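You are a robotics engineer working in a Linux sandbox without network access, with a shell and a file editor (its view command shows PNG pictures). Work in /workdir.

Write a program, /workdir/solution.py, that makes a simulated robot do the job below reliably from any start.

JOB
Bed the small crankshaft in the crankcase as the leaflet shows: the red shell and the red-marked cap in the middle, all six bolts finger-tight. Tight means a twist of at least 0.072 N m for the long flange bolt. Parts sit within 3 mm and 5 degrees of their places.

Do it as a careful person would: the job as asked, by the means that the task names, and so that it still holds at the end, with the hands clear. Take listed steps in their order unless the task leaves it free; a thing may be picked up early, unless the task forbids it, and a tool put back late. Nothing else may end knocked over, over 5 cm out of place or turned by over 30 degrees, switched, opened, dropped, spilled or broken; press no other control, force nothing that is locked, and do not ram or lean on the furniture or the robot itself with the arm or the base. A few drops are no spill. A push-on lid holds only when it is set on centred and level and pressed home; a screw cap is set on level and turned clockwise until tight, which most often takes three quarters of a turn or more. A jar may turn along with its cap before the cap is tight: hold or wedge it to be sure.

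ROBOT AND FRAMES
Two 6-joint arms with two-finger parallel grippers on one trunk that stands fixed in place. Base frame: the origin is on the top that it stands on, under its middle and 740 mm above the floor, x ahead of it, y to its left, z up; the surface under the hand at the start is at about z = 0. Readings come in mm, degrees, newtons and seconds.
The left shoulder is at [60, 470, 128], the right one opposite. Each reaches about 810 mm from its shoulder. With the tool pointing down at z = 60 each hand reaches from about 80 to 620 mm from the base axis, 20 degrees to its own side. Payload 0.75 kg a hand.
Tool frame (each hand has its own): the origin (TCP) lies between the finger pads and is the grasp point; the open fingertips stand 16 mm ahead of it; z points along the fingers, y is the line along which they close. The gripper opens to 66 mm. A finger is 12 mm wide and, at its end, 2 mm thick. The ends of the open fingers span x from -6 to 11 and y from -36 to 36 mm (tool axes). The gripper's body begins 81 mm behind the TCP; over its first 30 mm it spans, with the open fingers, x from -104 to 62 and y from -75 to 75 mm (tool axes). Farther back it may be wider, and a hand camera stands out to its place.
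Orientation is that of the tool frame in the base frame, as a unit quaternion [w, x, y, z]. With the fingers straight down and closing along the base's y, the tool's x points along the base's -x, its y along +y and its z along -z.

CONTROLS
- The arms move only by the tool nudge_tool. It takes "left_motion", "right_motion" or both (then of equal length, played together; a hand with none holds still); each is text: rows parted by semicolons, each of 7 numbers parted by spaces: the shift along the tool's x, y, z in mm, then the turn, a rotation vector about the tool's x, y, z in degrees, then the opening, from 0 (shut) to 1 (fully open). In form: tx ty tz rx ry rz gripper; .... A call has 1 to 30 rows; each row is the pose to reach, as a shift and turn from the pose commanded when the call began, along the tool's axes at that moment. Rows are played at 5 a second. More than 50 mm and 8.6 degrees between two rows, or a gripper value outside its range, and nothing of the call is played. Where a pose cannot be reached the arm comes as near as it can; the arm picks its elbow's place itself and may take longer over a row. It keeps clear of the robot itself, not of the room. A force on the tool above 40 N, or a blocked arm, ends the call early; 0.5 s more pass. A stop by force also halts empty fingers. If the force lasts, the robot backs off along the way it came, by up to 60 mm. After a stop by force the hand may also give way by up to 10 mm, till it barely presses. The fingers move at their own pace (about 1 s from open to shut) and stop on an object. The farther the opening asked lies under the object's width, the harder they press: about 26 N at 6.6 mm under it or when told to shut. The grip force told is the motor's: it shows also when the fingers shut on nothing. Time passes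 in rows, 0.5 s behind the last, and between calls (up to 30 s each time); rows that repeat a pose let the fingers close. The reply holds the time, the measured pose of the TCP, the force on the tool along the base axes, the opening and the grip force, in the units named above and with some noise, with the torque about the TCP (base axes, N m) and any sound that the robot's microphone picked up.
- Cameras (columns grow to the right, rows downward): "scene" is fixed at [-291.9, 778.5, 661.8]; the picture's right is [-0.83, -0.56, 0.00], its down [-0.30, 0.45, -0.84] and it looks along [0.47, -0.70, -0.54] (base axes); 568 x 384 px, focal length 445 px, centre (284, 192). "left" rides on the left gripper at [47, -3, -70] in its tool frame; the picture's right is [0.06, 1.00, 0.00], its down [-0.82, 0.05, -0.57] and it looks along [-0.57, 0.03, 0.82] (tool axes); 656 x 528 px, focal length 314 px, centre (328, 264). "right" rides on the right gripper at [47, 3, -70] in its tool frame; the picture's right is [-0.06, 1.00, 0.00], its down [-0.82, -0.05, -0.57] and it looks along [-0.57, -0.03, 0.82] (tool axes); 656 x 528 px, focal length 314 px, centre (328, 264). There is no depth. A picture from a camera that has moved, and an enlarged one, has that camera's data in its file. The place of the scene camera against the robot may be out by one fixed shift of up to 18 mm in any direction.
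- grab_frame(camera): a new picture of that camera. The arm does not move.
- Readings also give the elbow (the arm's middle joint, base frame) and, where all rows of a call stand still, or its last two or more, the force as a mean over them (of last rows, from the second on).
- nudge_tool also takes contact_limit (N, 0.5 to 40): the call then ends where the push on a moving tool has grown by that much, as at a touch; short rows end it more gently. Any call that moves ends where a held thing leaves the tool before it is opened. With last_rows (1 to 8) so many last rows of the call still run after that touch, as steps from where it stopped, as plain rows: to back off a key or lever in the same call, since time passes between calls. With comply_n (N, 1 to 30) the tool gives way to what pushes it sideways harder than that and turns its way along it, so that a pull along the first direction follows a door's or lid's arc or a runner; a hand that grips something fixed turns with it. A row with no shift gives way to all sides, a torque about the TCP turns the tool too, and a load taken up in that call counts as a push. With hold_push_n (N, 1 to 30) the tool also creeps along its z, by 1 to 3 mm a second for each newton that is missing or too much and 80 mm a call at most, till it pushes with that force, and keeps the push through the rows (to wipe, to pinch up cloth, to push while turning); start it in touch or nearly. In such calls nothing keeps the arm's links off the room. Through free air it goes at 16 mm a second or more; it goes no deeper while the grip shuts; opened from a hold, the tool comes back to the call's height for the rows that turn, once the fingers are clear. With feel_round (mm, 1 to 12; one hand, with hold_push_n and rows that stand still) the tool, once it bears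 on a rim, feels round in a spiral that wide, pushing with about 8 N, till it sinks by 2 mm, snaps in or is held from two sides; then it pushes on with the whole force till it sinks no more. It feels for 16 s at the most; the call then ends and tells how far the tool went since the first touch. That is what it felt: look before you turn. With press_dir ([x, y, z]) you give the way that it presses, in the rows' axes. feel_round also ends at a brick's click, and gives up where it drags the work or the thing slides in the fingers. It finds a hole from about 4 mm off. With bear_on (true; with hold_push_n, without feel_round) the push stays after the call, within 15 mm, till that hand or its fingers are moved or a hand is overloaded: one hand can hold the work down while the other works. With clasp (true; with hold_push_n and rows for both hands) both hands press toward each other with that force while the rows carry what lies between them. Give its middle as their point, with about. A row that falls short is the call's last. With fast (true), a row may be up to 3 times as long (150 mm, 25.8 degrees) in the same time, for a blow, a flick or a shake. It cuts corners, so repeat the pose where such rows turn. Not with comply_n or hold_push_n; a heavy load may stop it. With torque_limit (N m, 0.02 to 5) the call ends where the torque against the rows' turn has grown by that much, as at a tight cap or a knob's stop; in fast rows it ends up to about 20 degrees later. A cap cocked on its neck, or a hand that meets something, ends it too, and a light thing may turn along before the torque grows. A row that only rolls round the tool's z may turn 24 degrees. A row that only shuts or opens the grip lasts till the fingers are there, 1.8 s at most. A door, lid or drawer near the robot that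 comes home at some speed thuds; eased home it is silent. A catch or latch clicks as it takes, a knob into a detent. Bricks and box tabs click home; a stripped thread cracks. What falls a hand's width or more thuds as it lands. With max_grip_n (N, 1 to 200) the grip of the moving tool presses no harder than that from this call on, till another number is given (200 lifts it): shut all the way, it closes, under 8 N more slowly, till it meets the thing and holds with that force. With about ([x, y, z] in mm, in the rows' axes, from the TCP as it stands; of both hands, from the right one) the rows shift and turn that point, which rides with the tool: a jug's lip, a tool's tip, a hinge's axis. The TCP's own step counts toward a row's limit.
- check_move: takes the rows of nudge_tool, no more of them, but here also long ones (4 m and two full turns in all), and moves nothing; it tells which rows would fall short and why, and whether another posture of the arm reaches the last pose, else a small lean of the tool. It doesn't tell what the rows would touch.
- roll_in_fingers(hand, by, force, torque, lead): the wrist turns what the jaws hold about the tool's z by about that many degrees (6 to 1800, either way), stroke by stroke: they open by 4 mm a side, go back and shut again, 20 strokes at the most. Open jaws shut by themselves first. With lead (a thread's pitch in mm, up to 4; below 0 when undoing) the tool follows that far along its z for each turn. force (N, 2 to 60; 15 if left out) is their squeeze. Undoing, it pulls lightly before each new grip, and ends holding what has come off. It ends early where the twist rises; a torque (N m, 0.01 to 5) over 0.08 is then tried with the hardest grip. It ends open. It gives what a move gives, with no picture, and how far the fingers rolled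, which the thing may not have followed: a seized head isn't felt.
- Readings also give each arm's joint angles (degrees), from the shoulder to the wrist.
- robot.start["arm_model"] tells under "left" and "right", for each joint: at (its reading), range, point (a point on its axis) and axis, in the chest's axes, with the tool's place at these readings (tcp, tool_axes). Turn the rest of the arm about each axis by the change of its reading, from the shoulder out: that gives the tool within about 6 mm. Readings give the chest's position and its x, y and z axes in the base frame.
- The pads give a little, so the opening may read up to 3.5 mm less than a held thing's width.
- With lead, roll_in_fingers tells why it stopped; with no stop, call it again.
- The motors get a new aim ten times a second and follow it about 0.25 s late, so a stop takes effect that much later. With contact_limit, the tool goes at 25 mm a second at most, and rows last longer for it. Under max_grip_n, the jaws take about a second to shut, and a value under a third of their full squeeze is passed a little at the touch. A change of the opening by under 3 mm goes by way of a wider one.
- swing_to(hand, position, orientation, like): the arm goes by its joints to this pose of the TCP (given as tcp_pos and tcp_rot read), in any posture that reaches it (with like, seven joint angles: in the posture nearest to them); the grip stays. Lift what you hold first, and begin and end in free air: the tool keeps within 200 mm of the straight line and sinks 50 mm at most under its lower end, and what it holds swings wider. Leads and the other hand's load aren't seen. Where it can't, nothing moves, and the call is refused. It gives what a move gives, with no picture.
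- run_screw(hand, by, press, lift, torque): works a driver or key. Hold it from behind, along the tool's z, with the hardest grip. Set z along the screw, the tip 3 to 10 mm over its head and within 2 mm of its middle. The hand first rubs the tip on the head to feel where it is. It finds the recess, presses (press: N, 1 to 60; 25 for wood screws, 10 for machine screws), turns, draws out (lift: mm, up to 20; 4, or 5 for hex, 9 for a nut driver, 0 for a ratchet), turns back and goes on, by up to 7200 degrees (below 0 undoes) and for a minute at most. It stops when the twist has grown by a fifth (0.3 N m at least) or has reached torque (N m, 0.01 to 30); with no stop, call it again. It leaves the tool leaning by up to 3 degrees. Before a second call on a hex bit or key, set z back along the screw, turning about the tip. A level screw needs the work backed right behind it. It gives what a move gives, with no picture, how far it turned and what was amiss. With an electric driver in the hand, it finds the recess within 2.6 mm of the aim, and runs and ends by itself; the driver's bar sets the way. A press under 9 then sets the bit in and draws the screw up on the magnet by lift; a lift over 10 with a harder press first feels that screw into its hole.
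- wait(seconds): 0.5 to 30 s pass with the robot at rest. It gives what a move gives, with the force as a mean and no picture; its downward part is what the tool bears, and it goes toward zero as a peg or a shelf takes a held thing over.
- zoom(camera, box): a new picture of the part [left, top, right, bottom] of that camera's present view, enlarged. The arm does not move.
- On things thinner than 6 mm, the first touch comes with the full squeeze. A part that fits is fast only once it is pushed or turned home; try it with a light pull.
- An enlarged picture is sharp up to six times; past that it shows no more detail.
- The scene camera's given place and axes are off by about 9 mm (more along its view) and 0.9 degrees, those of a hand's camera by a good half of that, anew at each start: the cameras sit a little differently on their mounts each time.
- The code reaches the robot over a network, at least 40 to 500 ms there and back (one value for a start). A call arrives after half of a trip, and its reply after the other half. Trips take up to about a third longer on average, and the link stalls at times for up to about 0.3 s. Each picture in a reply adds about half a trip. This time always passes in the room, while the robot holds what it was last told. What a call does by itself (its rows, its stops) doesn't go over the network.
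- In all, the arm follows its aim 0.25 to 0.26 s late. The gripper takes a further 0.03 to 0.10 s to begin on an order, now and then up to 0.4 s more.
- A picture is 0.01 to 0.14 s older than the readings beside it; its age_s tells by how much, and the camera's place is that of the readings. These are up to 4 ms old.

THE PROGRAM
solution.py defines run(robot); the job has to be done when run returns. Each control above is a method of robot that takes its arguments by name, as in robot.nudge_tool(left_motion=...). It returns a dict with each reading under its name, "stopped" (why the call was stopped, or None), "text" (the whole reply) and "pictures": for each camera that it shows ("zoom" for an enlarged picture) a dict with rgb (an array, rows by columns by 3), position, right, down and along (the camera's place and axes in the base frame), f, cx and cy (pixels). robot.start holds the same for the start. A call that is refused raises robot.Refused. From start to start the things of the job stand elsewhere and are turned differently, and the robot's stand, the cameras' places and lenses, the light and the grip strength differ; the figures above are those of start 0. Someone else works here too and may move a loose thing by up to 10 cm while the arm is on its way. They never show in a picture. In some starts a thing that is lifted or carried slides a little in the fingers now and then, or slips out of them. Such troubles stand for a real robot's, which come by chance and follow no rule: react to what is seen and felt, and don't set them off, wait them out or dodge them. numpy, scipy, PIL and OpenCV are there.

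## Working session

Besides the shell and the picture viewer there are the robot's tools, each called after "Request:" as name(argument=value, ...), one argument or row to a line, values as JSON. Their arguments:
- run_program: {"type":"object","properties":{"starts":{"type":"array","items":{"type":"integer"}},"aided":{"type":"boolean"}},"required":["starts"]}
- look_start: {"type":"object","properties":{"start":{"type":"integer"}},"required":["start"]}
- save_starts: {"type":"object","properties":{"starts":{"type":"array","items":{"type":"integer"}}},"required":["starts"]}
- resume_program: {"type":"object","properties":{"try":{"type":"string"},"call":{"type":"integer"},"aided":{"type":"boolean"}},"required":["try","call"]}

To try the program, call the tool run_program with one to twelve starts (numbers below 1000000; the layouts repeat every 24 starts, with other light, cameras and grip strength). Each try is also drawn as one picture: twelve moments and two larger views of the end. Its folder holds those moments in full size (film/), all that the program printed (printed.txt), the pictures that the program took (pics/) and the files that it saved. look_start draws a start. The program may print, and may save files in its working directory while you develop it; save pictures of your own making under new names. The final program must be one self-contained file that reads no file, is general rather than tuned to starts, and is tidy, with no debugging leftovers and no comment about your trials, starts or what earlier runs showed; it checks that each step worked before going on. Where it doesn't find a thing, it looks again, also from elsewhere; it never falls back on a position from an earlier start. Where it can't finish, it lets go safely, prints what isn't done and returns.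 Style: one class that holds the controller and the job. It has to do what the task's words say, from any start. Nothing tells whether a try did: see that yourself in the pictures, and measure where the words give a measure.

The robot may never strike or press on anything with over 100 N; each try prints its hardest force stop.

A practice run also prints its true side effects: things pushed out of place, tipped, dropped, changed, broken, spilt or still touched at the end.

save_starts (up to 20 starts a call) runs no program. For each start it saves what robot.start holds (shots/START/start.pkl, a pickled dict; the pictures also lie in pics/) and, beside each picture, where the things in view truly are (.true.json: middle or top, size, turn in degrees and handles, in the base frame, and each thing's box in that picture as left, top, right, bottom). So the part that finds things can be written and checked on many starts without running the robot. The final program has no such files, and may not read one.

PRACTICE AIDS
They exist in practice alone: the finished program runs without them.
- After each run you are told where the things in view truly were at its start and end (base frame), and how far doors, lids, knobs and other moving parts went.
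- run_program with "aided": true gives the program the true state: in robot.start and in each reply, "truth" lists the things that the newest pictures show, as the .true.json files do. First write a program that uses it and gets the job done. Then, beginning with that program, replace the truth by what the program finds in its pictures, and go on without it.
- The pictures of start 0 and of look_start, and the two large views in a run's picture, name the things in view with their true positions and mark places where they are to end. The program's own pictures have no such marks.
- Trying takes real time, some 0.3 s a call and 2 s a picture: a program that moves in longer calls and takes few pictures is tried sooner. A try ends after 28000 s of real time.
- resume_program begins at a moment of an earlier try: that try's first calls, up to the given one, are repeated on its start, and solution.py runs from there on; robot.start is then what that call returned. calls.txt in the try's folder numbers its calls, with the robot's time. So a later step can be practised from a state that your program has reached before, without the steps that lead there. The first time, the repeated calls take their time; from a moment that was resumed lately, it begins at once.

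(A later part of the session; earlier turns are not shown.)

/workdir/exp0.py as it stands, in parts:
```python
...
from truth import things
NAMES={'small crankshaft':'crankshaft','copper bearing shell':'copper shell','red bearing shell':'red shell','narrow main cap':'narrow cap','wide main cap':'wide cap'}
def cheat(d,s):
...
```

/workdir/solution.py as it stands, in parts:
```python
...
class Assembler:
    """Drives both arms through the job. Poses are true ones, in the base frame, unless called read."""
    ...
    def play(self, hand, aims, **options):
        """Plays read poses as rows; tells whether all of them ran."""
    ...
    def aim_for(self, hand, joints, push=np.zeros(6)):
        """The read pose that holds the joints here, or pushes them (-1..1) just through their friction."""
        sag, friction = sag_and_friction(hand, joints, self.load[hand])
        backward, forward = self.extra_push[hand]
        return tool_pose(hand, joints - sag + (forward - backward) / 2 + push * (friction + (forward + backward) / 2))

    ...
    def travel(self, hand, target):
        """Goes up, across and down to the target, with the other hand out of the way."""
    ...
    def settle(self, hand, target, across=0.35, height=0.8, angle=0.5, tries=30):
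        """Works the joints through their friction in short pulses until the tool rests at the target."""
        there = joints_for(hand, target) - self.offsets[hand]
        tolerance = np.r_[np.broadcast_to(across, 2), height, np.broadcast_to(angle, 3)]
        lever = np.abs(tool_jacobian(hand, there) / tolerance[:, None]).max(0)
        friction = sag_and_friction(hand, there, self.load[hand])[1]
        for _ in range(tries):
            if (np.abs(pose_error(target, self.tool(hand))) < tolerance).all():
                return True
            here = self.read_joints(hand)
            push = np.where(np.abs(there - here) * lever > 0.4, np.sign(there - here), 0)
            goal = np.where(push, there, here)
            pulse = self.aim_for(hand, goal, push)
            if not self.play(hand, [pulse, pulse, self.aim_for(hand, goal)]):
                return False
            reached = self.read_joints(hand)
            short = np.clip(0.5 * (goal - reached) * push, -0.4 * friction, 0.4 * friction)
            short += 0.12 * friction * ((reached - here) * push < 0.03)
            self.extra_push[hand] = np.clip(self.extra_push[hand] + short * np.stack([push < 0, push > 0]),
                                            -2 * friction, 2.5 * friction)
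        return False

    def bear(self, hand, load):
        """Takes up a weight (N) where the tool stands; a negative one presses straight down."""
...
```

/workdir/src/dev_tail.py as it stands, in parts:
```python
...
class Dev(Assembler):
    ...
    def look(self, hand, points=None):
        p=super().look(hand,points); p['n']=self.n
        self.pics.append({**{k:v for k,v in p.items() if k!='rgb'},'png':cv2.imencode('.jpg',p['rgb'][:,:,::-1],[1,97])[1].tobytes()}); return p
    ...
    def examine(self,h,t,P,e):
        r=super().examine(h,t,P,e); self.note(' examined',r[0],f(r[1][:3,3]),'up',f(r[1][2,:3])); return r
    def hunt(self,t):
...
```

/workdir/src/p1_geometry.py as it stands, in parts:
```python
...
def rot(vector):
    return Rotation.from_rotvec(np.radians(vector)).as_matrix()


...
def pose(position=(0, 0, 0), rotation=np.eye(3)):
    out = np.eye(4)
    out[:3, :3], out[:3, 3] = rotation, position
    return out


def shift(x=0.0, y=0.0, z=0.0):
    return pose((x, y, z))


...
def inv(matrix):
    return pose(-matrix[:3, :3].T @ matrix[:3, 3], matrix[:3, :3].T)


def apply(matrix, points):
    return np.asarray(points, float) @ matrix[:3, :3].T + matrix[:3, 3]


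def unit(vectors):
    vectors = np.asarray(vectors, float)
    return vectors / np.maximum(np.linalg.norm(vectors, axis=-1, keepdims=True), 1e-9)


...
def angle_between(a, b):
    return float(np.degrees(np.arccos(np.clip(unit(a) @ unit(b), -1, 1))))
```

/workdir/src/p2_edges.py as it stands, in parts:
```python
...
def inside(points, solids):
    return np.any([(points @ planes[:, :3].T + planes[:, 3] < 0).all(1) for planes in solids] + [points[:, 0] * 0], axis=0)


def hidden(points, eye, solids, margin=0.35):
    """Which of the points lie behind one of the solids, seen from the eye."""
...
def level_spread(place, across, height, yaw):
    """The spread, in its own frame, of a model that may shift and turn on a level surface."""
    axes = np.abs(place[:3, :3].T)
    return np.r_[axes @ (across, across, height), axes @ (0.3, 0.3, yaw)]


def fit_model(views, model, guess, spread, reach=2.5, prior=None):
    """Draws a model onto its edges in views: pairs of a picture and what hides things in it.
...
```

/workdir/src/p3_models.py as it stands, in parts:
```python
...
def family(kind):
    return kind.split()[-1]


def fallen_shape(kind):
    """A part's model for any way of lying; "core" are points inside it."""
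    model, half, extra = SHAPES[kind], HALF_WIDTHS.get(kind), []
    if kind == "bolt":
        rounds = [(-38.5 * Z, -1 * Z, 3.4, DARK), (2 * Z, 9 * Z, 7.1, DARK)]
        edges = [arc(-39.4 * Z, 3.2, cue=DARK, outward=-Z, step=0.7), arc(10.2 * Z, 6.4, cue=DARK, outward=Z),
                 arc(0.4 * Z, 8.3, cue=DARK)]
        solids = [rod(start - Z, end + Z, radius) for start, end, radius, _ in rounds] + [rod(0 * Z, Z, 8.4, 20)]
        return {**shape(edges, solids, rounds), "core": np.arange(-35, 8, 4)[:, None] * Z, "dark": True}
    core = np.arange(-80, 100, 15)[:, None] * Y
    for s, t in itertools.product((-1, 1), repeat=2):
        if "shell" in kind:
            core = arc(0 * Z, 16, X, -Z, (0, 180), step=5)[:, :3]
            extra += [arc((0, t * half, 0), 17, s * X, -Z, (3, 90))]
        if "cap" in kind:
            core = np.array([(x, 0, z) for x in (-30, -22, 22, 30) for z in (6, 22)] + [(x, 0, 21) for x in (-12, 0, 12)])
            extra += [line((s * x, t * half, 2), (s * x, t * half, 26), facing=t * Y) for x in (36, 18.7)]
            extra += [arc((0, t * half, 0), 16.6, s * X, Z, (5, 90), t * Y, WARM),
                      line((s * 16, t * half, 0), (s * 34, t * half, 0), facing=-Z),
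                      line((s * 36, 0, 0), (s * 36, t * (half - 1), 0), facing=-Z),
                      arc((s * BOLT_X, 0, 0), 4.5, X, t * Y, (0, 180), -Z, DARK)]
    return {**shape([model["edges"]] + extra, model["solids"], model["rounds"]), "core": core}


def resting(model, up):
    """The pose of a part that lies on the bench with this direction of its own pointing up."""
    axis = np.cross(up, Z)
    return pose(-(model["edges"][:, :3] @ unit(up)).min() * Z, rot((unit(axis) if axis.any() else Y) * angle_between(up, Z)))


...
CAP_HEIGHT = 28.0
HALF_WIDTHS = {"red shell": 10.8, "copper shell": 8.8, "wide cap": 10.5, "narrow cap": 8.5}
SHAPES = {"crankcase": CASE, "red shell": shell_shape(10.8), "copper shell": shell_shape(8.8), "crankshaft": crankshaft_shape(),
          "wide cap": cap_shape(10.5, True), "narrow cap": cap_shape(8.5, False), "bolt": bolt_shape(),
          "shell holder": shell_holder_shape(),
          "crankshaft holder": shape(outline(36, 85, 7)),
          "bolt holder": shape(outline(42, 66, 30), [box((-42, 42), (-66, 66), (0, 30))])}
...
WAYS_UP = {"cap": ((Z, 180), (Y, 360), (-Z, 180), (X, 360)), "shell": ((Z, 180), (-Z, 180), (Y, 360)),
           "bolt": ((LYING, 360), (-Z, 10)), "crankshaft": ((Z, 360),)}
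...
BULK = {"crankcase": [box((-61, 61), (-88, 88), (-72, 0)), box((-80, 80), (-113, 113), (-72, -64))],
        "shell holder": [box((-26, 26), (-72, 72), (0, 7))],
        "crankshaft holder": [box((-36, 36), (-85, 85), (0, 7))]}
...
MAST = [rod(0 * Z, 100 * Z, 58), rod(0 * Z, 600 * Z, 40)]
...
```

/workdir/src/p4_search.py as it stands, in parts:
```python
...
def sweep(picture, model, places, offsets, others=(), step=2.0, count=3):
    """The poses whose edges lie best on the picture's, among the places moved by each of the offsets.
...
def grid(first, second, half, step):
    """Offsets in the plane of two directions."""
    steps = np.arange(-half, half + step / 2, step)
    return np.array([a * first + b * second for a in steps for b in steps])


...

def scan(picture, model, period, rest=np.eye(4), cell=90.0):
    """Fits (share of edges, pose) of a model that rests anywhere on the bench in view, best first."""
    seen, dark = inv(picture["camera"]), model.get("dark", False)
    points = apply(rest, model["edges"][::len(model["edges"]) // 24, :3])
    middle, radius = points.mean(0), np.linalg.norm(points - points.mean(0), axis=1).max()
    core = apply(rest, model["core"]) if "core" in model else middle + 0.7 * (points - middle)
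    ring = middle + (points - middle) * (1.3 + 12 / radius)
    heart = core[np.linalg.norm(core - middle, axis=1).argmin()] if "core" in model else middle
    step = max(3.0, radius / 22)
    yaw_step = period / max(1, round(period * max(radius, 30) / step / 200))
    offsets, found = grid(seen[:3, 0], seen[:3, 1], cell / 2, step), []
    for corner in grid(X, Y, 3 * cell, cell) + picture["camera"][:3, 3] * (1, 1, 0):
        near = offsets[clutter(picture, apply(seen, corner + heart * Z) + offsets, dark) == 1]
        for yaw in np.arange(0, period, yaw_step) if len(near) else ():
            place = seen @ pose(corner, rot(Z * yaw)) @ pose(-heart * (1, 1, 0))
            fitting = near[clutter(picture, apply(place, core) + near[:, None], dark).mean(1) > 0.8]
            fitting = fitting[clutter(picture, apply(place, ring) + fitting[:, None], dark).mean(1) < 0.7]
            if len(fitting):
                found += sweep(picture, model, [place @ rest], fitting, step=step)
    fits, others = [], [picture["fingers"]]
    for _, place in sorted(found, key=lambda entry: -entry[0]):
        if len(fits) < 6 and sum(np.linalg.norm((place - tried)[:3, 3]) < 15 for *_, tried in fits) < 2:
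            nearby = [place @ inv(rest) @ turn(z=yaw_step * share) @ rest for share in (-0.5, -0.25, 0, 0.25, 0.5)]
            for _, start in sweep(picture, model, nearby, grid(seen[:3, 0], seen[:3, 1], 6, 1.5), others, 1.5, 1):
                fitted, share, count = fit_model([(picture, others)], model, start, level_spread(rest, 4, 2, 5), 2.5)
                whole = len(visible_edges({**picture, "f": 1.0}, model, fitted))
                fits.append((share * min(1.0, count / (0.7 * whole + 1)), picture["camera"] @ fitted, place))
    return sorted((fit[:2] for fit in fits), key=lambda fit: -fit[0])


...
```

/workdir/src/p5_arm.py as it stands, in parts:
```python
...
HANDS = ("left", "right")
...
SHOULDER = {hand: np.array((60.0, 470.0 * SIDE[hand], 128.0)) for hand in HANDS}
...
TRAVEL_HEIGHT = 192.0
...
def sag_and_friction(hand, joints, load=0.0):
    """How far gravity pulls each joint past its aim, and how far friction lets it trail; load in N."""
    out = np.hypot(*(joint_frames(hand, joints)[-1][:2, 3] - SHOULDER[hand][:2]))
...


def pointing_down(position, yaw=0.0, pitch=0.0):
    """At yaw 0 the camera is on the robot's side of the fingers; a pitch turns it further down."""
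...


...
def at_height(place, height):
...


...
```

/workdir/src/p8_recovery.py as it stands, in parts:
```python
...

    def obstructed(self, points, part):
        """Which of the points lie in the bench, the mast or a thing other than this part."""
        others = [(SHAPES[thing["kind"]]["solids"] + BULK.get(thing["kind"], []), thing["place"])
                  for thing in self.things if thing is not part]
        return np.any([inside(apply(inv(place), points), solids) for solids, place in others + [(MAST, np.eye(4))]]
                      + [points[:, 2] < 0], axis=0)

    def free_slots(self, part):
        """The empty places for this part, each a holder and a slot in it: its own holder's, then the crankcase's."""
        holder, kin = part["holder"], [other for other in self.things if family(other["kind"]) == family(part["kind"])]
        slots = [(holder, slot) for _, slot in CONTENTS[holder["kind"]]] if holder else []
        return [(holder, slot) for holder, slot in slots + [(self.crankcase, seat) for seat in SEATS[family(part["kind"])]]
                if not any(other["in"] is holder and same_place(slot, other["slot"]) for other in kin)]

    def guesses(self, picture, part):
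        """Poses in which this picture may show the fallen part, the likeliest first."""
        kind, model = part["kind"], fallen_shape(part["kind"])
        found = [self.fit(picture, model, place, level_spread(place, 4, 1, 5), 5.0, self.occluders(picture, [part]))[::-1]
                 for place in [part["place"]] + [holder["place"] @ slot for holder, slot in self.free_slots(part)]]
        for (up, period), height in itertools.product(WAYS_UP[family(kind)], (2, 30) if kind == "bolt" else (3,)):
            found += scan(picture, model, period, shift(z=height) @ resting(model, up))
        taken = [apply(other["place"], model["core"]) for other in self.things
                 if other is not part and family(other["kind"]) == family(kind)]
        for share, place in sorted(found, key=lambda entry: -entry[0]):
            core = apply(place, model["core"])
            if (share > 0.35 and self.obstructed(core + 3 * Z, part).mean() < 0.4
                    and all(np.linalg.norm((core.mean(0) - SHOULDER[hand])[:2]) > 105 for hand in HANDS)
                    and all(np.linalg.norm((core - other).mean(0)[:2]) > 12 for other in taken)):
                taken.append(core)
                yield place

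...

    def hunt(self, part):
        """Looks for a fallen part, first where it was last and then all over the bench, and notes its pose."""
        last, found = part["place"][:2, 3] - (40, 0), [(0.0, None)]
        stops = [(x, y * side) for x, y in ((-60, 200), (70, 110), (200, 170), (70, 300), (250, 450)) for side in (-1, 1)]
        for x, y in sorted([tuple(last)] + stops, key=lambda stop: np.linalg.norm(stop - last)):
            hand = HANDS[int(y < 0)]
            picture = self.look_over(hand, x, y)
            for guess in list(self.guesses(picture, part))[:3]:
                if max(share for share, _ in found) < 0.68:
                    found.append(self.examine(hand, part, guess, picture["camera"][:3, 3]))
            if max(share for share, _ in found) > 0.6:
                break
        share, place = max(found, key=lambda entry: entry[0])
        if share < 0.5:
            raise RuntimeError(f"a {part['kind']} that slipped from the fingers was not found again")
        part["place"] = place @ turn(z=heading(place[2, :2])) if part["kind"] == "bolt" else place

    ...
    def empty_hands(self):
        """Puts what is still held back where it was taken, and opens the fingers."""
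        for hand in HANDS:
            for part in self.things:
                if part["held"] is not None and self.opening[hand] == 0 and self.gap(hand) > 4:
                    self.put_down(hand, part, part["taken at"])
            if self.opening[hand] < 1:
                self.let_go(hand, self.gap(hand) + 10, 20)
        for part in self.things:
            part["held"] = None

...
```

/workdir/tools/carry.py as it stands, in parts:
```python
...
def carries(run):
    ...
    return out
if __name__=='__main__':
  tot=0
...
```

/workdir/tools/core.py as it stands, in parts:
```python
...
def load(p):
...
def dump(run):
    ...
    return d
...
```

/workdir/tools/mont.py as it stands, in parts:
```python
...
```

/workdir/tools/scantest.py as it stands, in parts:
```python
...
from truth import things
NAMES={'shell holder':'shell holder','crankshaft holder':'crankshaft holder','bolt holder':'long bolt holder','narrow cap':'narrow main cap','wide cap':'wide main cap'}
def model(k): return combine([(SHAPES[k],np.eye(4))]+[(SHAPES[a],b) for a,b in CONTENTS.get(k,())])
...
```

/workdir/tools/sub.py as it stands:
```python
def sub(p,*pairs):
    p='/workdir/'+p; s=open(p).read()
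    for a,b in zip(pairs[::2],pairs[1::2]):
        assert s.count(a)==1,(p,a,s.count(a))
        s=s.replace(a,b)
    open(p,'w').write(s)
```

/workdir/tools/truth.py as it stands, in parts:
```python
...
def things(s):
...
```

```bash
cd /workdir && cat > /tmp/a.py <<'E'
import sys; sys.path.insert(0,'/workdir/tools')
from carry import *
for run in ('035_start35','035_start45','035_start3','036_start13','038_start3','038_start13','035_start28'):
    print(run)
    for C in carries(run):
        C=[c for c in C if 'holder' not in c[1]]
        if len(C)<3: continue
        top=int(np.argmax([c[5] for c in C])); C=C[:top+4]
        v=np.array([c[6]@c[2] for c in C]); v-=v[0]
        print('  ',C[0][1][:10],C[0][0],'z',' '.join('%.0f'%x for x in v[:,2]),'| x',' '.join('%.0f'%x for x in v[:,0]),'| tilt',' '.join(str(c[3]) for c in C))
E
python3 /tmp/a.py | sed 's/-0/0/g' | cut -c1-150
```

```text
035_start35
   red bearin 99 z 0 0 0 1 1 0 0 0 | x 0 0 1 0 -1 -1 -1 -1 | tilt 0 0 0 1 1 1 1 0
   copper bea 138 z 0 0 0 1 -1 0 0 | x 0 0 0 -1 -2 -2 -2 | tilt 0 0 0 0 8 1 1
   copper bea 185 z 0 0 -1 -1 -1 | x 0 -1 -2 -1 -1 | tilt 1 1 1 1 1
   small cran 222 z 0 0 0 1 -1 0 0 0 | x 0 0 0 0 -1 -1 -1 -1 | tilt 0 0 0 0 0 0 0 0
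   narrow mai 289 z 0 0 0 1 -1 -1 -1 -1 | x 0 0 1 1 4 4 4 4 | tilt 0 0 0 0 0 0 0 1
   narrow mai 341 z 0 0 0 1 0 0 0 0 | x 0 -1 0 0 3 3 3 3 | tilt 0 0 0 0 1 0 0 1
   long flang 446 z 0 -1 0 1 1 1 0 | x 0 0 0 0 1 1 1 | tilt 1 1 1 1 0 0 0
   long flang 514 z 0 0 0 0 1 1 1 | x 0 0 0 1 1 1 1 | tilt 0 0 0 0 1 1 1
   long flang 555 z 0 0 0 0 0 0 0 0 | x 0 0 0 0 2 3 3 3 | tilt 0 0 0 0 0 1 1 1
   long flang 605 z 0 0 0 0 1 1 1 | x 0 0 0 0 2 1 1 | tilt 0 0 0 1 1 0 0
   long flang 653 z 0 0 -1 1 0 0 1 | x 0 0 0 0 1 1 1 | tilt 0 0 0 1 0 1 1
   long flang 704 z 0 0 1 1 2 2 2 2 | x 0 0 1 1 1 1 1 1 | tilt 0 0 1 1 0 0 0 3
035_start45
   red bearin 100 z 0 0 1 2 0 1 0 0 | x 0 0 0 1 1 -1 -1 0 | tilt 0 0 0 0 0 1 1 1
   copper bea 144 z 0 0 0 0 -1 -1 -1 -1 | x 0 0 0 1 -1 -1 -1 -1 | tilt 0 0 0 0 9 0 0 1
   copper bea 213 z 0 1 0 0 0 | x 0 0 0 0 0 | tilt 1 1 1 1 1
   small cran 252 z 0 0 1 1 0 0 0 0 | x 0 0 -1 -1 -3 -3 -3 -2 | tilt 0 0 0 1 0 0 0 0
   narrow mai 300 z 0 0 0 | x 0 0 0 | tilt 0 0 0
   narrow mai 328 z 0 0 0 | x 0 0 0 | tilt 0 0 0
   narrow mai 360 z 0 0 0 0 -1 0 -1 -1 | x 0 0 0 0 1 1 2 1 | tilt 0 0 0 0 0 0 0 0
   wide main  408 z 0 0 0 -1 -1 -1 -1 -1 | x 0 0 1 0 1 1 1 0 | tilt 0 0 0 0 0 0 0 0
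   long flang 468 z 0 0 0 0 -1 0 0 -1 | x 0 0 0 0 1 1 1 1 | tilt 1 1 1 1 1 0 0 1
   long flang 513 z 0 0 0 0 0 -1 0 0 | x 0 0 -1 -1 1 0 0 0 | tilt 0 0 0 0 0 0 0 3
   long flang 557 z 0 0 -1 0 -1 -1 -1 -1 | x 0 0 1 0 2 2 1 2 | tilt 2 2 1 1 1 2 2 9
   long flang 735 z 0 0 -1 -1 -1 -1 -1 0 | x 0 0 0 0 2 1 1 1 | tilt 0 0 0 0 0 0 0 3
   long flang 784 z 0 0 0 0 -1 -1 -1 0 | x 0 0 0 0 1 1 1 1 | tilt 2 2 1 1 1 1 1 5
   long flang 840 z 0 0 0 0 -1 0 0 -1 | x 0 0 0 0 1 1 1 0 | tilt 1 1 1 1 1 1 1 5
035_start3
   red bearin 103 z 0 -1 -1 -1 0 0 0 0 | x 0 0 0 0 0 0 0 0 | tilt 0 0 0 0 0 0 0 0
   copper bea 136 z 0 0 0 0 -1 0 0 0 | x 0 0 1 0 -1 0 0 -1 | tilt 1 1 1 1 1 1 1 1
   copper bea 175 z 0 -1 0 0 0 | x 0 -1 0 0 0 | tilt 0 0 0 0 0
   small cran 206 z 0 0 1 0 -1 -1 0 | x 0 0 -1 0 -2 -3 -3 | tilt 0 0 0 0 0 1 1
   narrow mai 249 z 0 0 0 -1 -2 -1 -1 -1 | x 0 0 0 -2 -4 -4 -4 -4 | tilt 0 0 0 0 0 0 0 0
036_start13
   wide main  102 z 0 0 -1 -1 | x 0 0 0 0 | tilt 0 0 0 0
   narrow mai 146 z 0 0 0 -1 | x 0 0 0 0 | tilt 0 0 0 0
   narrow mai 220 z 0 0 0 0 | x 0 1 0 0 | tilt 0 0 0 1
   red bearin 251 z 0 -1 0 -1 | x 0 0 -1 -1 | tilt 0 0 0 0
   copper bea 309 z 0 0 0 0 | x 0 0 -1 -1 | tilt 1 1 1 1
   small cran 346 z 0 0 0 0 | x 0 0 0 0 | tilt 0 0 0 1
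   long flang 385 z 0 0 0 0 | x 0 1 1 0 | tilt 1 1 0 0
   long flang 441 z 0 -1 -1 0 | x 0 0 0 0 | tilt 2 2 2 1
   long flang 495 z 0 -1 -1 0 | x 0 0 0 0 | tilt 2 1 1 1
038_start3
   narrow mai 97 z 0 0 0 -1 -1 -1 -1 -1 | x 0 0 0 -1 -4 -4 -4 -3 | tilt 0 0 0 1 0 0 0 1
   narrow mai 154 z 0 0 -1 0 1 1 1 0 | x 0 0 0 0 0 1 1 0 | tilt 0 0 1 0 1 0 0 0
   wide main  199 z 0 0 0 -1 -2 -2 -2 | x 0 0 -1 -2 -3 -2 -2 | tilt 0 0 0 0 0 0 0
   wide main  255 z 0 0 0 -1 -1 0 0 0 | x 0 0 -1 0 0 0 0 0 | tilt 0 0 0 0 0 0 0 1
   narrow mai 319 z 0 0 -1 0 -1 -1 -2 | x 0 0 -1 -2 -4 -3 -3 | tilt 0 0 0 0 0 0 0
   long flang 366 z 0 0 0 0 0 0 0 0 | x 0 0 -1 -3 -3 -3 -3 -4 | tilt 0 0 0 0 0 0 0 1
   long flang 410 z 0 0 0 0 1 1 1 2 | x 0 0 0 1 1 1 1 1 | tilt 0 0 0 0 0 0 0 2
   long flang 457 z 0 0 0 0 0 0 0 1 | x 0 0 -1 -2 -5 -3 -4 -4 | tilt 1 1 0 0 1 1 1 1
   long flang 514 z 0 0 0 0 1 1 1 0 | x 0 0 1 1 1 1 1 0 | tilt 0 0 0 0 0 0 0 10
038_start13
   long flang 100 z 0 0 0 0 -1 -1 0 -1 | x 0 0 1 0 1 0 1 1 | tilt 0 0 1 1 30 30 30 30
   long flang 145 z 0 0 1 1 0 0 1 | x 0 0 0 0 1 2 3 | tilt 83 83 84 83 83 83 83
   long flang 187 z 0 0 0 0 0 0 0 0 | x 0 0 0 0 0 1 0 0 | tilt 87 87 87 87 5 2 5 5
035_start28
   red bearin 102 z 0 0 0 -1 -1 0 0 -1 | x 0 0 0 0 3 2 2 2 | tilt 0 0 0 1 0 0 0 0
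   copper bea 175 z 0 1 0 1 1 1 1 | x 0 0 0 1 4 3 3 | tilt 0 0 1 1 10 1 1
   copper bea 227 z 0 -1 0 0 0 0 | x 0 1 2 2 2 2 | tilt 0 0 0 0 0 4
   small cran 272 z 0 0 0 0 0 1 0 | x 0 0 0 1 3 3 3 | tilt 0 0 1 1 0 0 0
   narrow mai 342 z 0 0 -1 -1 0 0 0 | x 0 0 0 0 2 3 3 | tilt 0 0 0 0 1 0 0
   narrow mai 392 z 0 0 0 -1 0 1 1 0 | x 0 0 0 0 2 1 1 1 | tilt 0 0 0 0 0 0 0 0
   wide main  443 z 0 0 0 -1 0 0 0 0 | x 0 0 0 0 1 0 0 1 | tilt 0 0 0 0 0 0 0 0
   long flang 490 z 0 0 0 | x 0 1 1 | tilt 1 1 1
   long flang 516 z 0 0 0 0 0 0 0 | x 0 0 0 -1 5 4 4 | tilt 0 0 0 0 0 0 0
   long flang 556 z 0 0 -1 -1 0 0 0 0 | x 0 0 0 0 1 1 1 1 | tilt 0 0 0 0 0 0 0 0
   long flang 600 z 0 0 0 0 1 0 0 0 | x 0 0 0 0 1 1 1 1 | tilt 1 1 1 1 1 1 0 2
   long flang 639 z 0 0 -1 -1 0 1 0 1 | x 0 0 0 -1 1 1 1 1 | tilt 0 0 0 0 0 0 0 2
   long flang 680 z 0 0 0 0 0 0 0 0 | x 0 0 0 0 1 0 0 1 | tilt 0 0 0 1 0 0 0 0
   long flang 724 z 0 0 0 0 1 0 0 0 | x 0 0 0 1 1 1 1 1 | tilt 0 0 0 0 0 0 0 1
```

```bash
cd /workdir; cat > /tmp/a.py <<'E'
import sys,re,zlib; sys.path.insert(0,'/workdir/tools')
from core import *
import os
for run in sorted(r for r in os.listdir('/workdir/runs') if r.startswith('035')):
    d=pickle.load(open(f'/workdir/runs/{run}/dump.pkl','rb')); L={}
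    for e in d['log']:
        n,c,a,r=pickle.loads(zlib.decompress(e)); L[n]=r
    N=open(f'/workdir/runs/{run}/notes.txt').read().split('\n')
    for i,l in enumerate(N):
        if re.search(r' held (red|copper)',l):
            n0=int(l.split()[0]); ins=next(x for x in N[i:] if 'INSPECT' in x); n1=int(ins.split()[0]); lg=int(next(x for x in N[i:] if 'let go' in x).split()[0])
            st=[x for x in N[:i] if re.search('standing (red|copper)',x)][-1]
            nm='red b' if 'red' in l else 'copper'
            T=lambda n,ref: min((t for t in L[n].get('truth') or [] if nm in t['name']),key=lambda t:np.linalg.norm(np.array(t['centre'])-ref))
            fin=max((t for t in L[n1].get('truth') if nm in t['name'] and 58<t['centre'][2]<70),key=lambda t:-np.linalg.norm(np.array(t['centre'])-np.array(L[lg]['left_tcp_pos'] if L[lg]['left_grip_force']>5 else L[lg]['right_tcp_pos'])))
            row=[]
            for n in range(lg-4,lg+1):
                t=T(n,np.array(fin['centre'])); row.append(f"{t['centre'][0]-fin['centre'][0]:.0f},{t['centre'][2]:.0f},{t['tilt']}")
            print(run[9:],nm[:3],'stand z',st.split()[-1][:-1],'held',re.search(r'shell (.*)',l).group(1),'|',' '.join(row),'| end',fin['tilt'],ins.split()[-2])
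E
python3 /tmp/a.py
```

```text
28 red stand z 30.5 held 0.81 [-0.7 -0.0 0.0 -0.0 -0.3 -0.0] | -1,75,0 0,67,0 0,64,7 0,64,7 0,66,12 | end 12 -12.7
28 cop stand z 30.3 held 0.8 [-0.5 0.0 -0.0 -0.0 0.0 0.1] | 0,74,0 0,67,0 0,63,0 0,63,0 0,63,0 | end 0 -1.9
28 cop stand z 30.3 held 0.79 [0.5 0.1 -2.1 0.1 -4.2 -0.1] | 0,76,4 0,67,4 0,64,5 0,64,5 0,64,5 | end 5 3.1
3 red stand z 30.5 held 0.81 [0.0 0.0 -0.0 -0.0 -0.0 0.1] | 1,75,0 0,66,0 0,63,0 0,63,0 0,63,0 | end 0 -2.2
3 cop stand z 30.9 held 0.81 [-0.4 0.0 0.0 -0.0 -0.1 0.1] | 0,74,1 0,67,1 0,64,4 0,64,4 0,63,2 | end 2 -3.7
3 cop stand z 31.1 held 0.76 [-0.2 -0.0 -0.0 -0.0 0.0 -0.1] | 1,74,0 0,66,0 0,63,0 0,63,0 0,63,0 | end 0 -1.1
34 red stand z 30.4 held 0.78 [-1.3 -0.0 0.0 -0.0 -0.2 0.0] | -1,75,0 -2,68,0 -1,68,23 -1,68,23 -1,66,19 | end 19 -32.0
34 cop stand z 30.9 held 0.9 [-1.6 0.1 -3.4 0.1 0.9 -0.0] | 0,74,2 0,66,2 0,66,15 0,66,15 0,63,1 | end 1 0.1
34 cop stand z 31.3 held 0.85 [0.4 -0.1 -3.4 -0.1 -1.2 0.1] | 0,73,2 0,65,2 0,63,0 0,63,0 0,63,0 | end 0 -1.6
35 red stand z 30.8 held 0.71 [-0.4 0.1 -1.1 -0.0 -0.8 -0.1] | 1,73,0 0,67,0 0,63,0 0,63,0 0,63,0 | end 0 0.1
35 cop stand z 31.1 held 0.72 [0.1 0.0 -0.6 -0.0 -1.8 -0.1] | 1,73,1 0,66,1 0,63,1 0,63,1 0,63,0 | end 0 1.2
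35 cop stand z 31.0 held 0.74 [-0.3 -0.0 0.0 -0.0 0.1 0.0] | 2,74,1 2,68,1 -1,64,18 -1,64,18 0,64,16 | end 16 -16.3
36 red stand z 30.6 held 0.82 [-0.2 0.0 -0.0 -0.0 0.1 0.2] | 1,74,0 0,67,1 0,63,0 0,63,0 0,63,0 | end 0 -1.5
36 cop stand z 30.8 held 0.84 [0.2 -0.0 -0.0 -0.0 0.2 -0.1] | 1,74,1 0,67,1 0,63,1 0,63,1 0,63,0 | end 0 -1.1
36 cop stand z 30.9 held 0.83 [0.7 -0.1 -1.1 -0.0 -1.0 -0.1] | 0,74,1 0,66,1 0,63,1 0,63,1 0,63,1 | end 1 -2.8
37 red stand z 30.9 held 0.77 [-0.2 -0.0 -0.0 -0.0 -0.0 -0.0] | 1,74,0 0,67,0 0,63,1 0,63,1 0,63,1 | end 1 -3.2
37 cop stand z 30.6 held 0.79 [0.1 0.0 0.0 -0.0 -0.1 0.1] | 0,74,0 0,66,1 0,63,0 0,63,0 0,63,0 | end 0 -1.5
37 cop stand z 30.4 held 0.8 [-0.2 0.0 0.0 -0.0 -0.2 0.1] | 0,75,2 0,67,2 0,63,1 0,63,1 0,63,1 | end 1 0.2
40 red stand z 30.3 held 0.91 [0.1 -0.1 1.7 -0.1 -1.1 -0.2] | 1,75,1 1,68,1 0,64,6 0,63,1 0,63,1 | end 1 3.7
40 cop stand z 30.0 held 0.91 [0.2 0.1 0.8 -0.1 -0.4 -0.3] | 0,74,1 -1,67,1 0,65,11 0,65,11 0,64,11 | end 11 15.4
40 cop stand z 30.1 held 0.93 [-1.0 0.1 -0.4 -0.0 3.0 -0.1] | -1,76,3 0,68,3 0,63,0 0,63,0 0,63,0 | end 0 2.9
42 red stand z 30.2 held 0.78 [-0.6 -0.0 0.0 -0.0 -0.2 -0.1] | 0,76,1 0,68,1 0,63,2 0,63,2 0,63,0 | end 0 -2.6
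42 cop stand z 30.3 held 0.78 [-0.0 0.2 -0.4 -0.1 -1.5 0.4] | -1,75,2 0,66,2 0,63,2 0,63,2 0,63,2 | end 2 -3.8
42 cop stand z 30.8 held 0.78 [-0.8 -0.0 -0.0 -0.0 -0.0 0.0] | 1,74,0 0,67,0 0,63,2 0,63,2 0,63,2 | end 2 -3.5
43 red stand z 31.8 held 0.83 [-0.7 -0.0 -0.0 -0.0 -0.0 -0.0] | 1,74,1 0,66,1 0,63,0 0,63,0 0,63,0 | end 0 -1.8
43 cop stand z 31.3 held 0.81 [-0.1 -0.0 0.0 0.0 -0.1 0.0] | 0,75,1 0,67,1 0,63,1 0,63,1 0,63,1 | end 1 0.3
43 cop stand z 31.4 held 0.79 [1.5 -0.1 -2.8 0.1 -4.2 -0.3] | 0,76,4 0,67,4 0,64,6 0,64,6 0,64,7 | end 7 5.4
45 red stand z 30.7 held 0.82 [-0.4 -0.0 0.0 0.0 -0.2 -0.0] | 0,75,0 0,67,0 0,63,2 0,63,2 0,63,0 | end 0 -2.1
45 cop stand z 31.2 held 0.93 [-0.2 0.0 0.0 0.0 -0.2 -0.0] | 0,75,0 1,67,0 1,64,3 1,64,3 0,63,2 | end 2 -3.7
45 cop stand z 31.6 held 0.86 [0.3 -0.0 0.0 -0.0 -0.1 -0.1] | 2,73,1 2,66,0 0,64,14 0,64,14 0,64,15 | end 15 14.3
```

```bash
cd /workdir && cat > /tmp/e.py <<'E'
import sys; sys.path.insert(0,'/workdir/tools')
from sub import sub
# settle: forget what was learnt against an obstacle
sub('src/p6_control.py','''        friction = sag_and_friction(hand, there, self.load[hand])[1]
        for _ in range(tries):
''','''        friction, learnt = sag_and_friction(hand, there, self.load[hand])[1], self.extra_push[hand]
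        for _ in range(tries):
''','''            if not self.play(hand, [pulse, pulse, self.aim_for(hand, goal)]):
                return False
''','''            if not self.play(hand, [pulse, pulse, self.aim_for(hand, goal)]):
                break
''','''-0.4 * friction, 0.4 * friction)''','''-0.8 * friction, 0.4 * friction)''',
'''                                            -2 * friction, 2.5 * friction)
        return False
''','''                                            -2 * friction, 2.5 * friction)
        self.extra_push[hand] = learnt
        return False
''')
# scan: only where the model would show
sub('src/p4_search.py','''def scan(picture, model, period, rest=np.eye(4), cell=90.0):
    """Fits (share of edges, pose) of a model that rests anywhere on the bench in view, best first."""
''','''def scan(picture, model, period, rest=np.eye(4), known=(), cell=90.0):
    """Fits (share of edges, pose) of a model that rests anywhere in view but behind known things, best first."""
''','''        for yaw in np.arange(0, period, yaw_step) if len(near) else ():''','''        for other, where in known:
            tops = apply(inv(where) @ seen, corner + max(heart[2], 10) * Z) + near @ where[:3, :3]
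            near = near[~hidden(tops, inv(where)[:3, 3], other["solids"])]
        for yaw in np.arange(0, period, yaw_step) if len(near) else ():''',
'''    fits, others = [], [picture["fingers"]]''','''    fits, others = [], [picture["fingers"], *known]''')
s=open('/workdir/src/p8_recovery.py').read()
i=s.index('    def obstructed(self'); j=s.index('    def free_slots(self')
s=s[:i]+'''    def bodies(self, part):
        """The solids and poses of the mast and of all things but this part."""
        return [(MAST, np.eye(4))] + [(SHAPES[thing["kind"]]["solids"] + BULK.get(thing["kind"], []), thing["place"])
                                      for thing in self.things if thing is not part]

    def obstructed(self, points, part):
        """Which of the points lie in the bench, the mast or a thing other than this part."""
        return np.any([inside(apply(inv(place), points), solids) for solids, place in self.bodies(part)]
                      + [points[:, 2] < 0], axis=0)

    def could_rest(self, part, model, place):
        """Whether a part at this pose would be borne by something, and be neither in a thing nor one itself."""
        points, core = apply(place, model["edges"][:, :3]), apply(place, model["core"])
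        kin = [other for other in self.things if other is not part and family(other["kind"]) == family(part["kind"])]
        return (self.obstructed(points - 4 * Z, part).any() and self.obstructed(points + 4 * Z, part).mean() < 0.08
                and all(np.linalg.norm((core - apply(other["place"], model["core"])).mean(0)) > 10 for other in kin)
                and all(np.linalg.norm((core.mean(0) - SHOULDER[hand])[:2]) > 105 for hand in HANDS))

'''+s[j:]
i=s.index('    def guesses(self'); j=s.index('    def hunt(self')
s=s[:i]+'''    def screens(self, picture, part):
        """All that may hide the fallen part in this picture."""
        return [({"solids": solids}, inv(picture["camera"]) @ place) for solids, place in self.bodies(part)]

    def guesses(self, picture, part):
        """Points where this picture may show the middle of the fallen part, the likeliest first."""
        model, screens, points = fallen_shape(part["kind"]), self.screens(picture, part), []
        found = [fit for (up, period), height in itertools.product(WAYS_UP[family(part["kind"])], model["floors"][::2])
                 for fit in scan(picture, model, period, shift(z=height + 2) @ resting(model, up), screens)]
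        for share, place in sorted(found, key=lambda fit: -fit[0]):
            middle = apply(place, model["core"].mean(0))
            if share > 0.35 and self.could_rest(part, model, place) and all(np.linalg.norm(middle - point) > 15
                                                                           for point in points):
                points.append(middle)
        return points

    def recognise(self, part, pictures, point):
        """Tries all ways of lying near a point on pictures from two sides; gives the best share of edges and pose."""
        model, seen, fits = fallen_shape(part["kind"]), inv(pictures[0]["camera"]), [(0.0, None)]
        views = [(picture, [picture["fingers"]] + self.screens(picture, part)) for picture in pictures]
        for (up, period), height in itertools.product(WAYS_UP[family(part["kind"])], model["floors"]):
            rest = shift(z=height) @ resting(model, up)
            rest = pose(-apply(rest, model["core"].mean(0)) * (1, 1, 0)) @ rest
            places = [pose(point * (1, 1, 0), rot(Z * yaw)) @ rest for yaw in range(0, period, 6)]
            if not self.obstructed(point * (1, 1, 0) + (height - 3) * Z + grid(X, Y, 20, 10), part).any():
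                continue
            for _, start in sweep(pictures[0], model, [seen @ place for place in places],
                                  grid(seen[:3, 0], seen[:3, 1], 18, 1.5), views[0][1][:1], 1.5):
                for spread, doubt in ((level_spread(rest, 4, 0.7, 5), 0), ((4, 4, 4, 9, 9, 9), 0.07)):
                    place = pictures[0]["camera"] @ fit_model(views, model, start, spread, 3.0)[0]
                    if self.could_rest(part, model, place):
                        shares = [self.fit(picture, model, place, [0.7] * 6, 1.5, others)[1] for picture, others in views]
                        fits.append((np.mean(shares) - doubt, place))
        return max(fits, key=lambda fit: fit[0])

    def examine(self, hand, part, point):
        across, pictures = unit(np.cross(Z, point - SHOULDER[hand])), []
        for aside in (-50, 50):
            self.travel(hand, at_height(pointing_down(point + aside * across), TRAVEL_HEIGHT))
            pictures.append(self.look(hand, point + grid(X, Y, 1, 2) * (30 + np.ptp(fallen_shape(part["kind"])["core"]))))
        return self.recognise(part, pictures, point)

'''+s[j:]
open('/workdir/src/p8_recovery.py','w').write(s)
sub('src/p3_models.py','''"core": np.arange(-35, 8, 4)[:, None] * Z, "dark": True}''','''"core": np.arange(-35, 8, 4)[:, None] * Z, "floors": (0, 7, 30),
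                "dark": True}''','''model["rounds"]), "core": core}''','''model["rounds"]), "core": core, "floors": (0, 7)}''',
'''"core" are points inside it."""''','''"core" are points inside it, "floors" the heights that it may lie on."""''')
E
python3 /tmp/e.py; cat > tools/falltest.py <<'E'
import sys,time,os,re,copy; sys.path.insert(0,'/workdir/tools')
from core import *
NM={'bolt':'flange bolt','narrow cap':'narrow main','wide cap':'wide main','copper shell':'copper bear','red shell':'red bear'}
def cases(runs):
    out=[]
    for run,kind,most in runs:
        d=dump(run+'/'); N=open(f'/workdir/runs/{run}/notes.txt').read().split('\n'); P={p['n']:p for p in d['pics']}; ns=sorted(P)
        hunts=[int(l.split()[0]) for l in N if 'MARK hunt' in l][:most]
        for h in hunts:
            st=d['marks'][h]; th=st['things']; end=next((int(l.split()[0]) for l in N if int((l+' 0').split()[0])>h and ('FOUND' in l or 'MARK hunt' in l)),ns[-1])
            part=[t for t in th if t['kind']==kind and t['in'] is None and ('cap' not in kind or 'taken at' in t)][0]
            tr={}
            for n,c,a,r in d['log']:
                if h<n<=end:
                    for t in r.get('truth') or []:
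                        if NM[kind] in t['name'] and all(np.linalg.norm((apply(o['place'],(0,0,-14 if kind=='bolt' else 0))-t['centre'])[:2])>14 for o in th if o is not part and o['kind']==kind): tr=t
            ov=[int(l.split()[0]) for l in N if ' guesses' in l and h<int(l.split()[0])<=end][:3]
            ex=[(int(l.split()[0]),np.array([float(v) for v in re.search(r'\[(.*?)\]',l).group(1).split()])) for l in N if ' examined' in l and h<int(l.split()[0])<=end][:9]
            cl=lambda p:{k:v for k,v in p.items() if k not in('tone','maps','clutter','rgb')}
            out.append(dict(run=run,h=h,part=part,things=th,case=st['case'],truth=tr,ov=[cl(P[n]) for n in ov],ex=[([cl(P[ns[ns.index(n)-1]]),cl(P[n])],pt) for n,pt in ex if n in P]))
    return out
def pic(p): return dict(p,rgb=cv2.imdecode(np.frombuffer(p['png'],np.uint8),1)[:,:,::-1].copy())
def bot(c):
    A=Assembler.__new__(Assembler); A.things=c['things']; A.case=c['case']; A.crankcase=A.things[0]; return A
if not os.path.exists('/tmp/fall2.pkl'):
    pickle.dump(cases([('038_start1','narrow cap',5),('038_start2','wide cap',6),('038_start5','narrow cap',5),('038_start6','bolt',3),('038_start13','bolt',2),('038_start15','copper shell',1),('038_start16','copper shell',1),('038_start3','bolt',1)]),open('/tmp/fall2.pkl','wb'))
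C=pickle.load(open('/tmp/fall2.pkl','rb'))
if __name__=='__main__':
  for i,c in enumerate(C):
    if len(sys.argv)>2 and str(i) not in sys.argv[2:]: continue
    A=bot(c); t=time.process_time(); tr=np.array(c['truth'].get('centre',(0,0,0))); m=fallen_shape(c['part']['kind']); row=[]
    if sys.argv[1]=='g':
        for p in c['ov'][:2]: row.append([int(np.linalg.norm((g-tr)[:2])) for g in A.guesses(pic(p),c['part'])][:6])
    else:
        for ps,pt in c['ex'][:6]:
            if np.linalg.norm((pt-tr)[:2])<45: pt=np.array(tr,float)+(3,-3,0)
            s,P=A.recognise(c['part'],[pic(p) for p in ps],pt)
            row.append('-' if P is None else f"{s:.2f}@{np.linalg.norm((apply(P,m['core'].mean(0))-tr)[:2]):.0f}"+(f"(z{apply(P,m['core'].mean(0))[2]:.0f} t{angle_between(P[:3,2],Z):.0f})" if s>.5 else ''))
    print(i,c['run'][9:],c['h'],c['part']['kind'],tr,c['truth'].get('tilt'),*row,'%.0fs'%(time.process_time()-t),flush=True)
E
export OMP_NUM_THREADS=1 OPENBLAS_NUM_THREADS=1; python3 -c "import sys; sys.path.insert(0,'tools'); import falltest"; (python3 tools/falltest.py g > /tmp/g.txt 2>&1 &) ; timeout 550 python3 tools/falltest.py e; cat /tmp/g.txt
```

```text
0 1 116 narrow cap [ 139. -185.    9.] 90 0.31@188 - 0.20@80 0.70@2(z9 t90) 0.69@1(z8 t94) 0.11@312 25s
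1 1 254 narrow cap [ 281. -460.    9.] 90 0.70@3(z9 t90) 0.67@3(z10 t90) 0.67@3(z9 t90) 0.13@281 - 0.29@347 40s
2 1 528 narrow cap [ 298. -465.   36.] 90 0.78@1(z37 t90) 0.73@1(z38 t90) 15s
3 1 588 narrow cap [ 287. -473.   36.] 90 0.78@3(z36 t90) 0.78@3(z37 t90) 14s
4 1 691 narrow cap [ 290. -462.   14.] 0 0.68@1(z12 t180) 0.66@1(z12 t180) 0.13@289 0.10@313 - 0.34@296 40s
5 2 108 wide cap [ 200. -183.   11.] 90 0.79@5(z9 t90) 6s
6 2 142 wide cap [ 137. -218.   11.] 90 0.78@5(z9 t90) 0.74@5(z9 t90) 0.37@196 19s
7 2 199 wide cap [ 275. -457.   11.] 90 0.77@2(z10 t90) 0.41@201 13s
8 2 251 wide cap [ 304. -459.   36.] 90 0.81@4(z34 t90) 0.84@4(z34 t90) 17s
9 2 303 wide cap [ 286. -471.   36.] 90 0.80@4(z35 t90) 9s
10 2 343 wide cap [ 291. -459.   14.] 0 0.74@3(z15 t0) 0.70@3(z14 t0) 0.26@90 0.73@3(z15 t0) 0.37@324 0.41@293 45s
11 5 118 narrow cap [ 209. -235.    9.] 90 0.43@173 0.24@332 0.07@176 0.35@575 0.49@235 0.78@3(z9 t90) 35s
12 5 202 narrow cap [ 285. -458.    9.] 90 0.77@11(z8 t90) 0.36@359 0.27@234 19s
13 5 288 narrow cap [ 313. -452.   36.] 90 0.84@8(z36 t90) 8s
14 5 333 narrow cap [ 296. -473.   36.] 90 0.80@10(z36 t91) 0.32@342 0.81@10(z36 t91) 20s
15 5 401 narrow cap [ 299. -457.   14.] 0 0.69@9(z16 t0) 0.41@353 0.70@9(z15 t0) 19s
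16 6 112 bolt [ 141. -186.    7.] 83 0.84@1(z9 t84) 4s
17 6 153 bolt [ 287. -449.    7.] 83 0.81@3(z7 t84) 0.45@3 0.18@205 0.80@3(z7 t84) 0.31@204 0.25@203 14s
18 6 248 bolt [ 286. -449.    6.] 84 0.80@3(z7 t84) 0.32@203 - 6s
19 13 114 bolt [ 176. -143.    7.] 83 0.74@2(z7 t84) 2s
20 13 158 bolt [ 289. -415.    7.] 83 0.82@2(z7 t84) 2s
21 15 117 copper shell [ 75. 181.   8.] 0 0.95@2(z6 t0) 3s
22 16 231 copper shell [ 174. -277.   16.] 90 0.01@97 0.71@3(z16 t90) 0.56@3(z16 t90) 11s
23 3 552 bolt [114. 146.  93.] 39 0.25@73 - 0.35@94 0.25@81 - 0.22@116 17s
0 1 116 narrow cap [ 139. -185.    9.] 90 [] [9, 1, 21, 325] 10s
1 1 254 narrow cap [ 281. -460.    9.] 90 [3, 8] [3] 7s
2 1 528 narrow cap [ 298. -465.   36.] 90 [2] 3s
3 1 588 narrow cap [ 287. -473.   36.] 90 [3] [3] 7s
4 1 691 narrow cap [ 290. -462.   14.] 0 [1] [1] 7s
5 2 108 wide cap [ 200. -183.   11.] 90 [4, 138, 129, 27, 160, 140] 7s
6 2 142 wide cap [ 137. -218.   11.] 90 [26, 3, 195] 7s
7 2 199 wide cap [ 275. -457.   11.] 90 [2, 199, 6] 6s
8 2 251 wide cap [ 304. -459.   36.] 90 [3] [2] 10s
9 2 303 wide cap [ 286. -471.   36.] 90 [3, 209] 5s
10 2 343 wide cap [ 291. -459.   14.] 0 [2, 7] [2, 88, 6, 196] 10s
11 5 118 narrow cap [ 209. -235.    9.] 90 [193, 300, 173, 261] [547, 262] 9s
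12 5 202 narrow cap [ 285. -458.    9.] 90 [11, 328, 215] 4s
13 5 288 narrow cap [ 313. -452.   36.] 90 [8] 4s
14 5 333 narrow cap [ 296. -473.   36.] 90 [317] [6] 8s
15 5 401 narrow cap [ 299. -457.   14.] 0 [9, 319] [9, 300] 9s
16 6 112 bolt [ 141. -186.    7.] 83 [2] 4s
17 6 153 bolt [ 287. -449.    7.] 83 [2, 18] [2] 7s
18 6 248 bolt [ 286. -449.    6.] 84 [2] 3s
19 13 114 bolt [ 176. -143.    7.] 83 [1, 10] 4s
20 13 158 bolt [ 289. -415.    7.] 83 [2, 270] 3s
21 15 117 copper shell [ 75. 181.   8.] 0 [0, 67] 2s
22 16 231 copper shell [ 174. -277.   16.] 90 [112, 78] 3s
23 3 552 bolt [114. 146.  93.] 39 [105, 89] [] 6s
```

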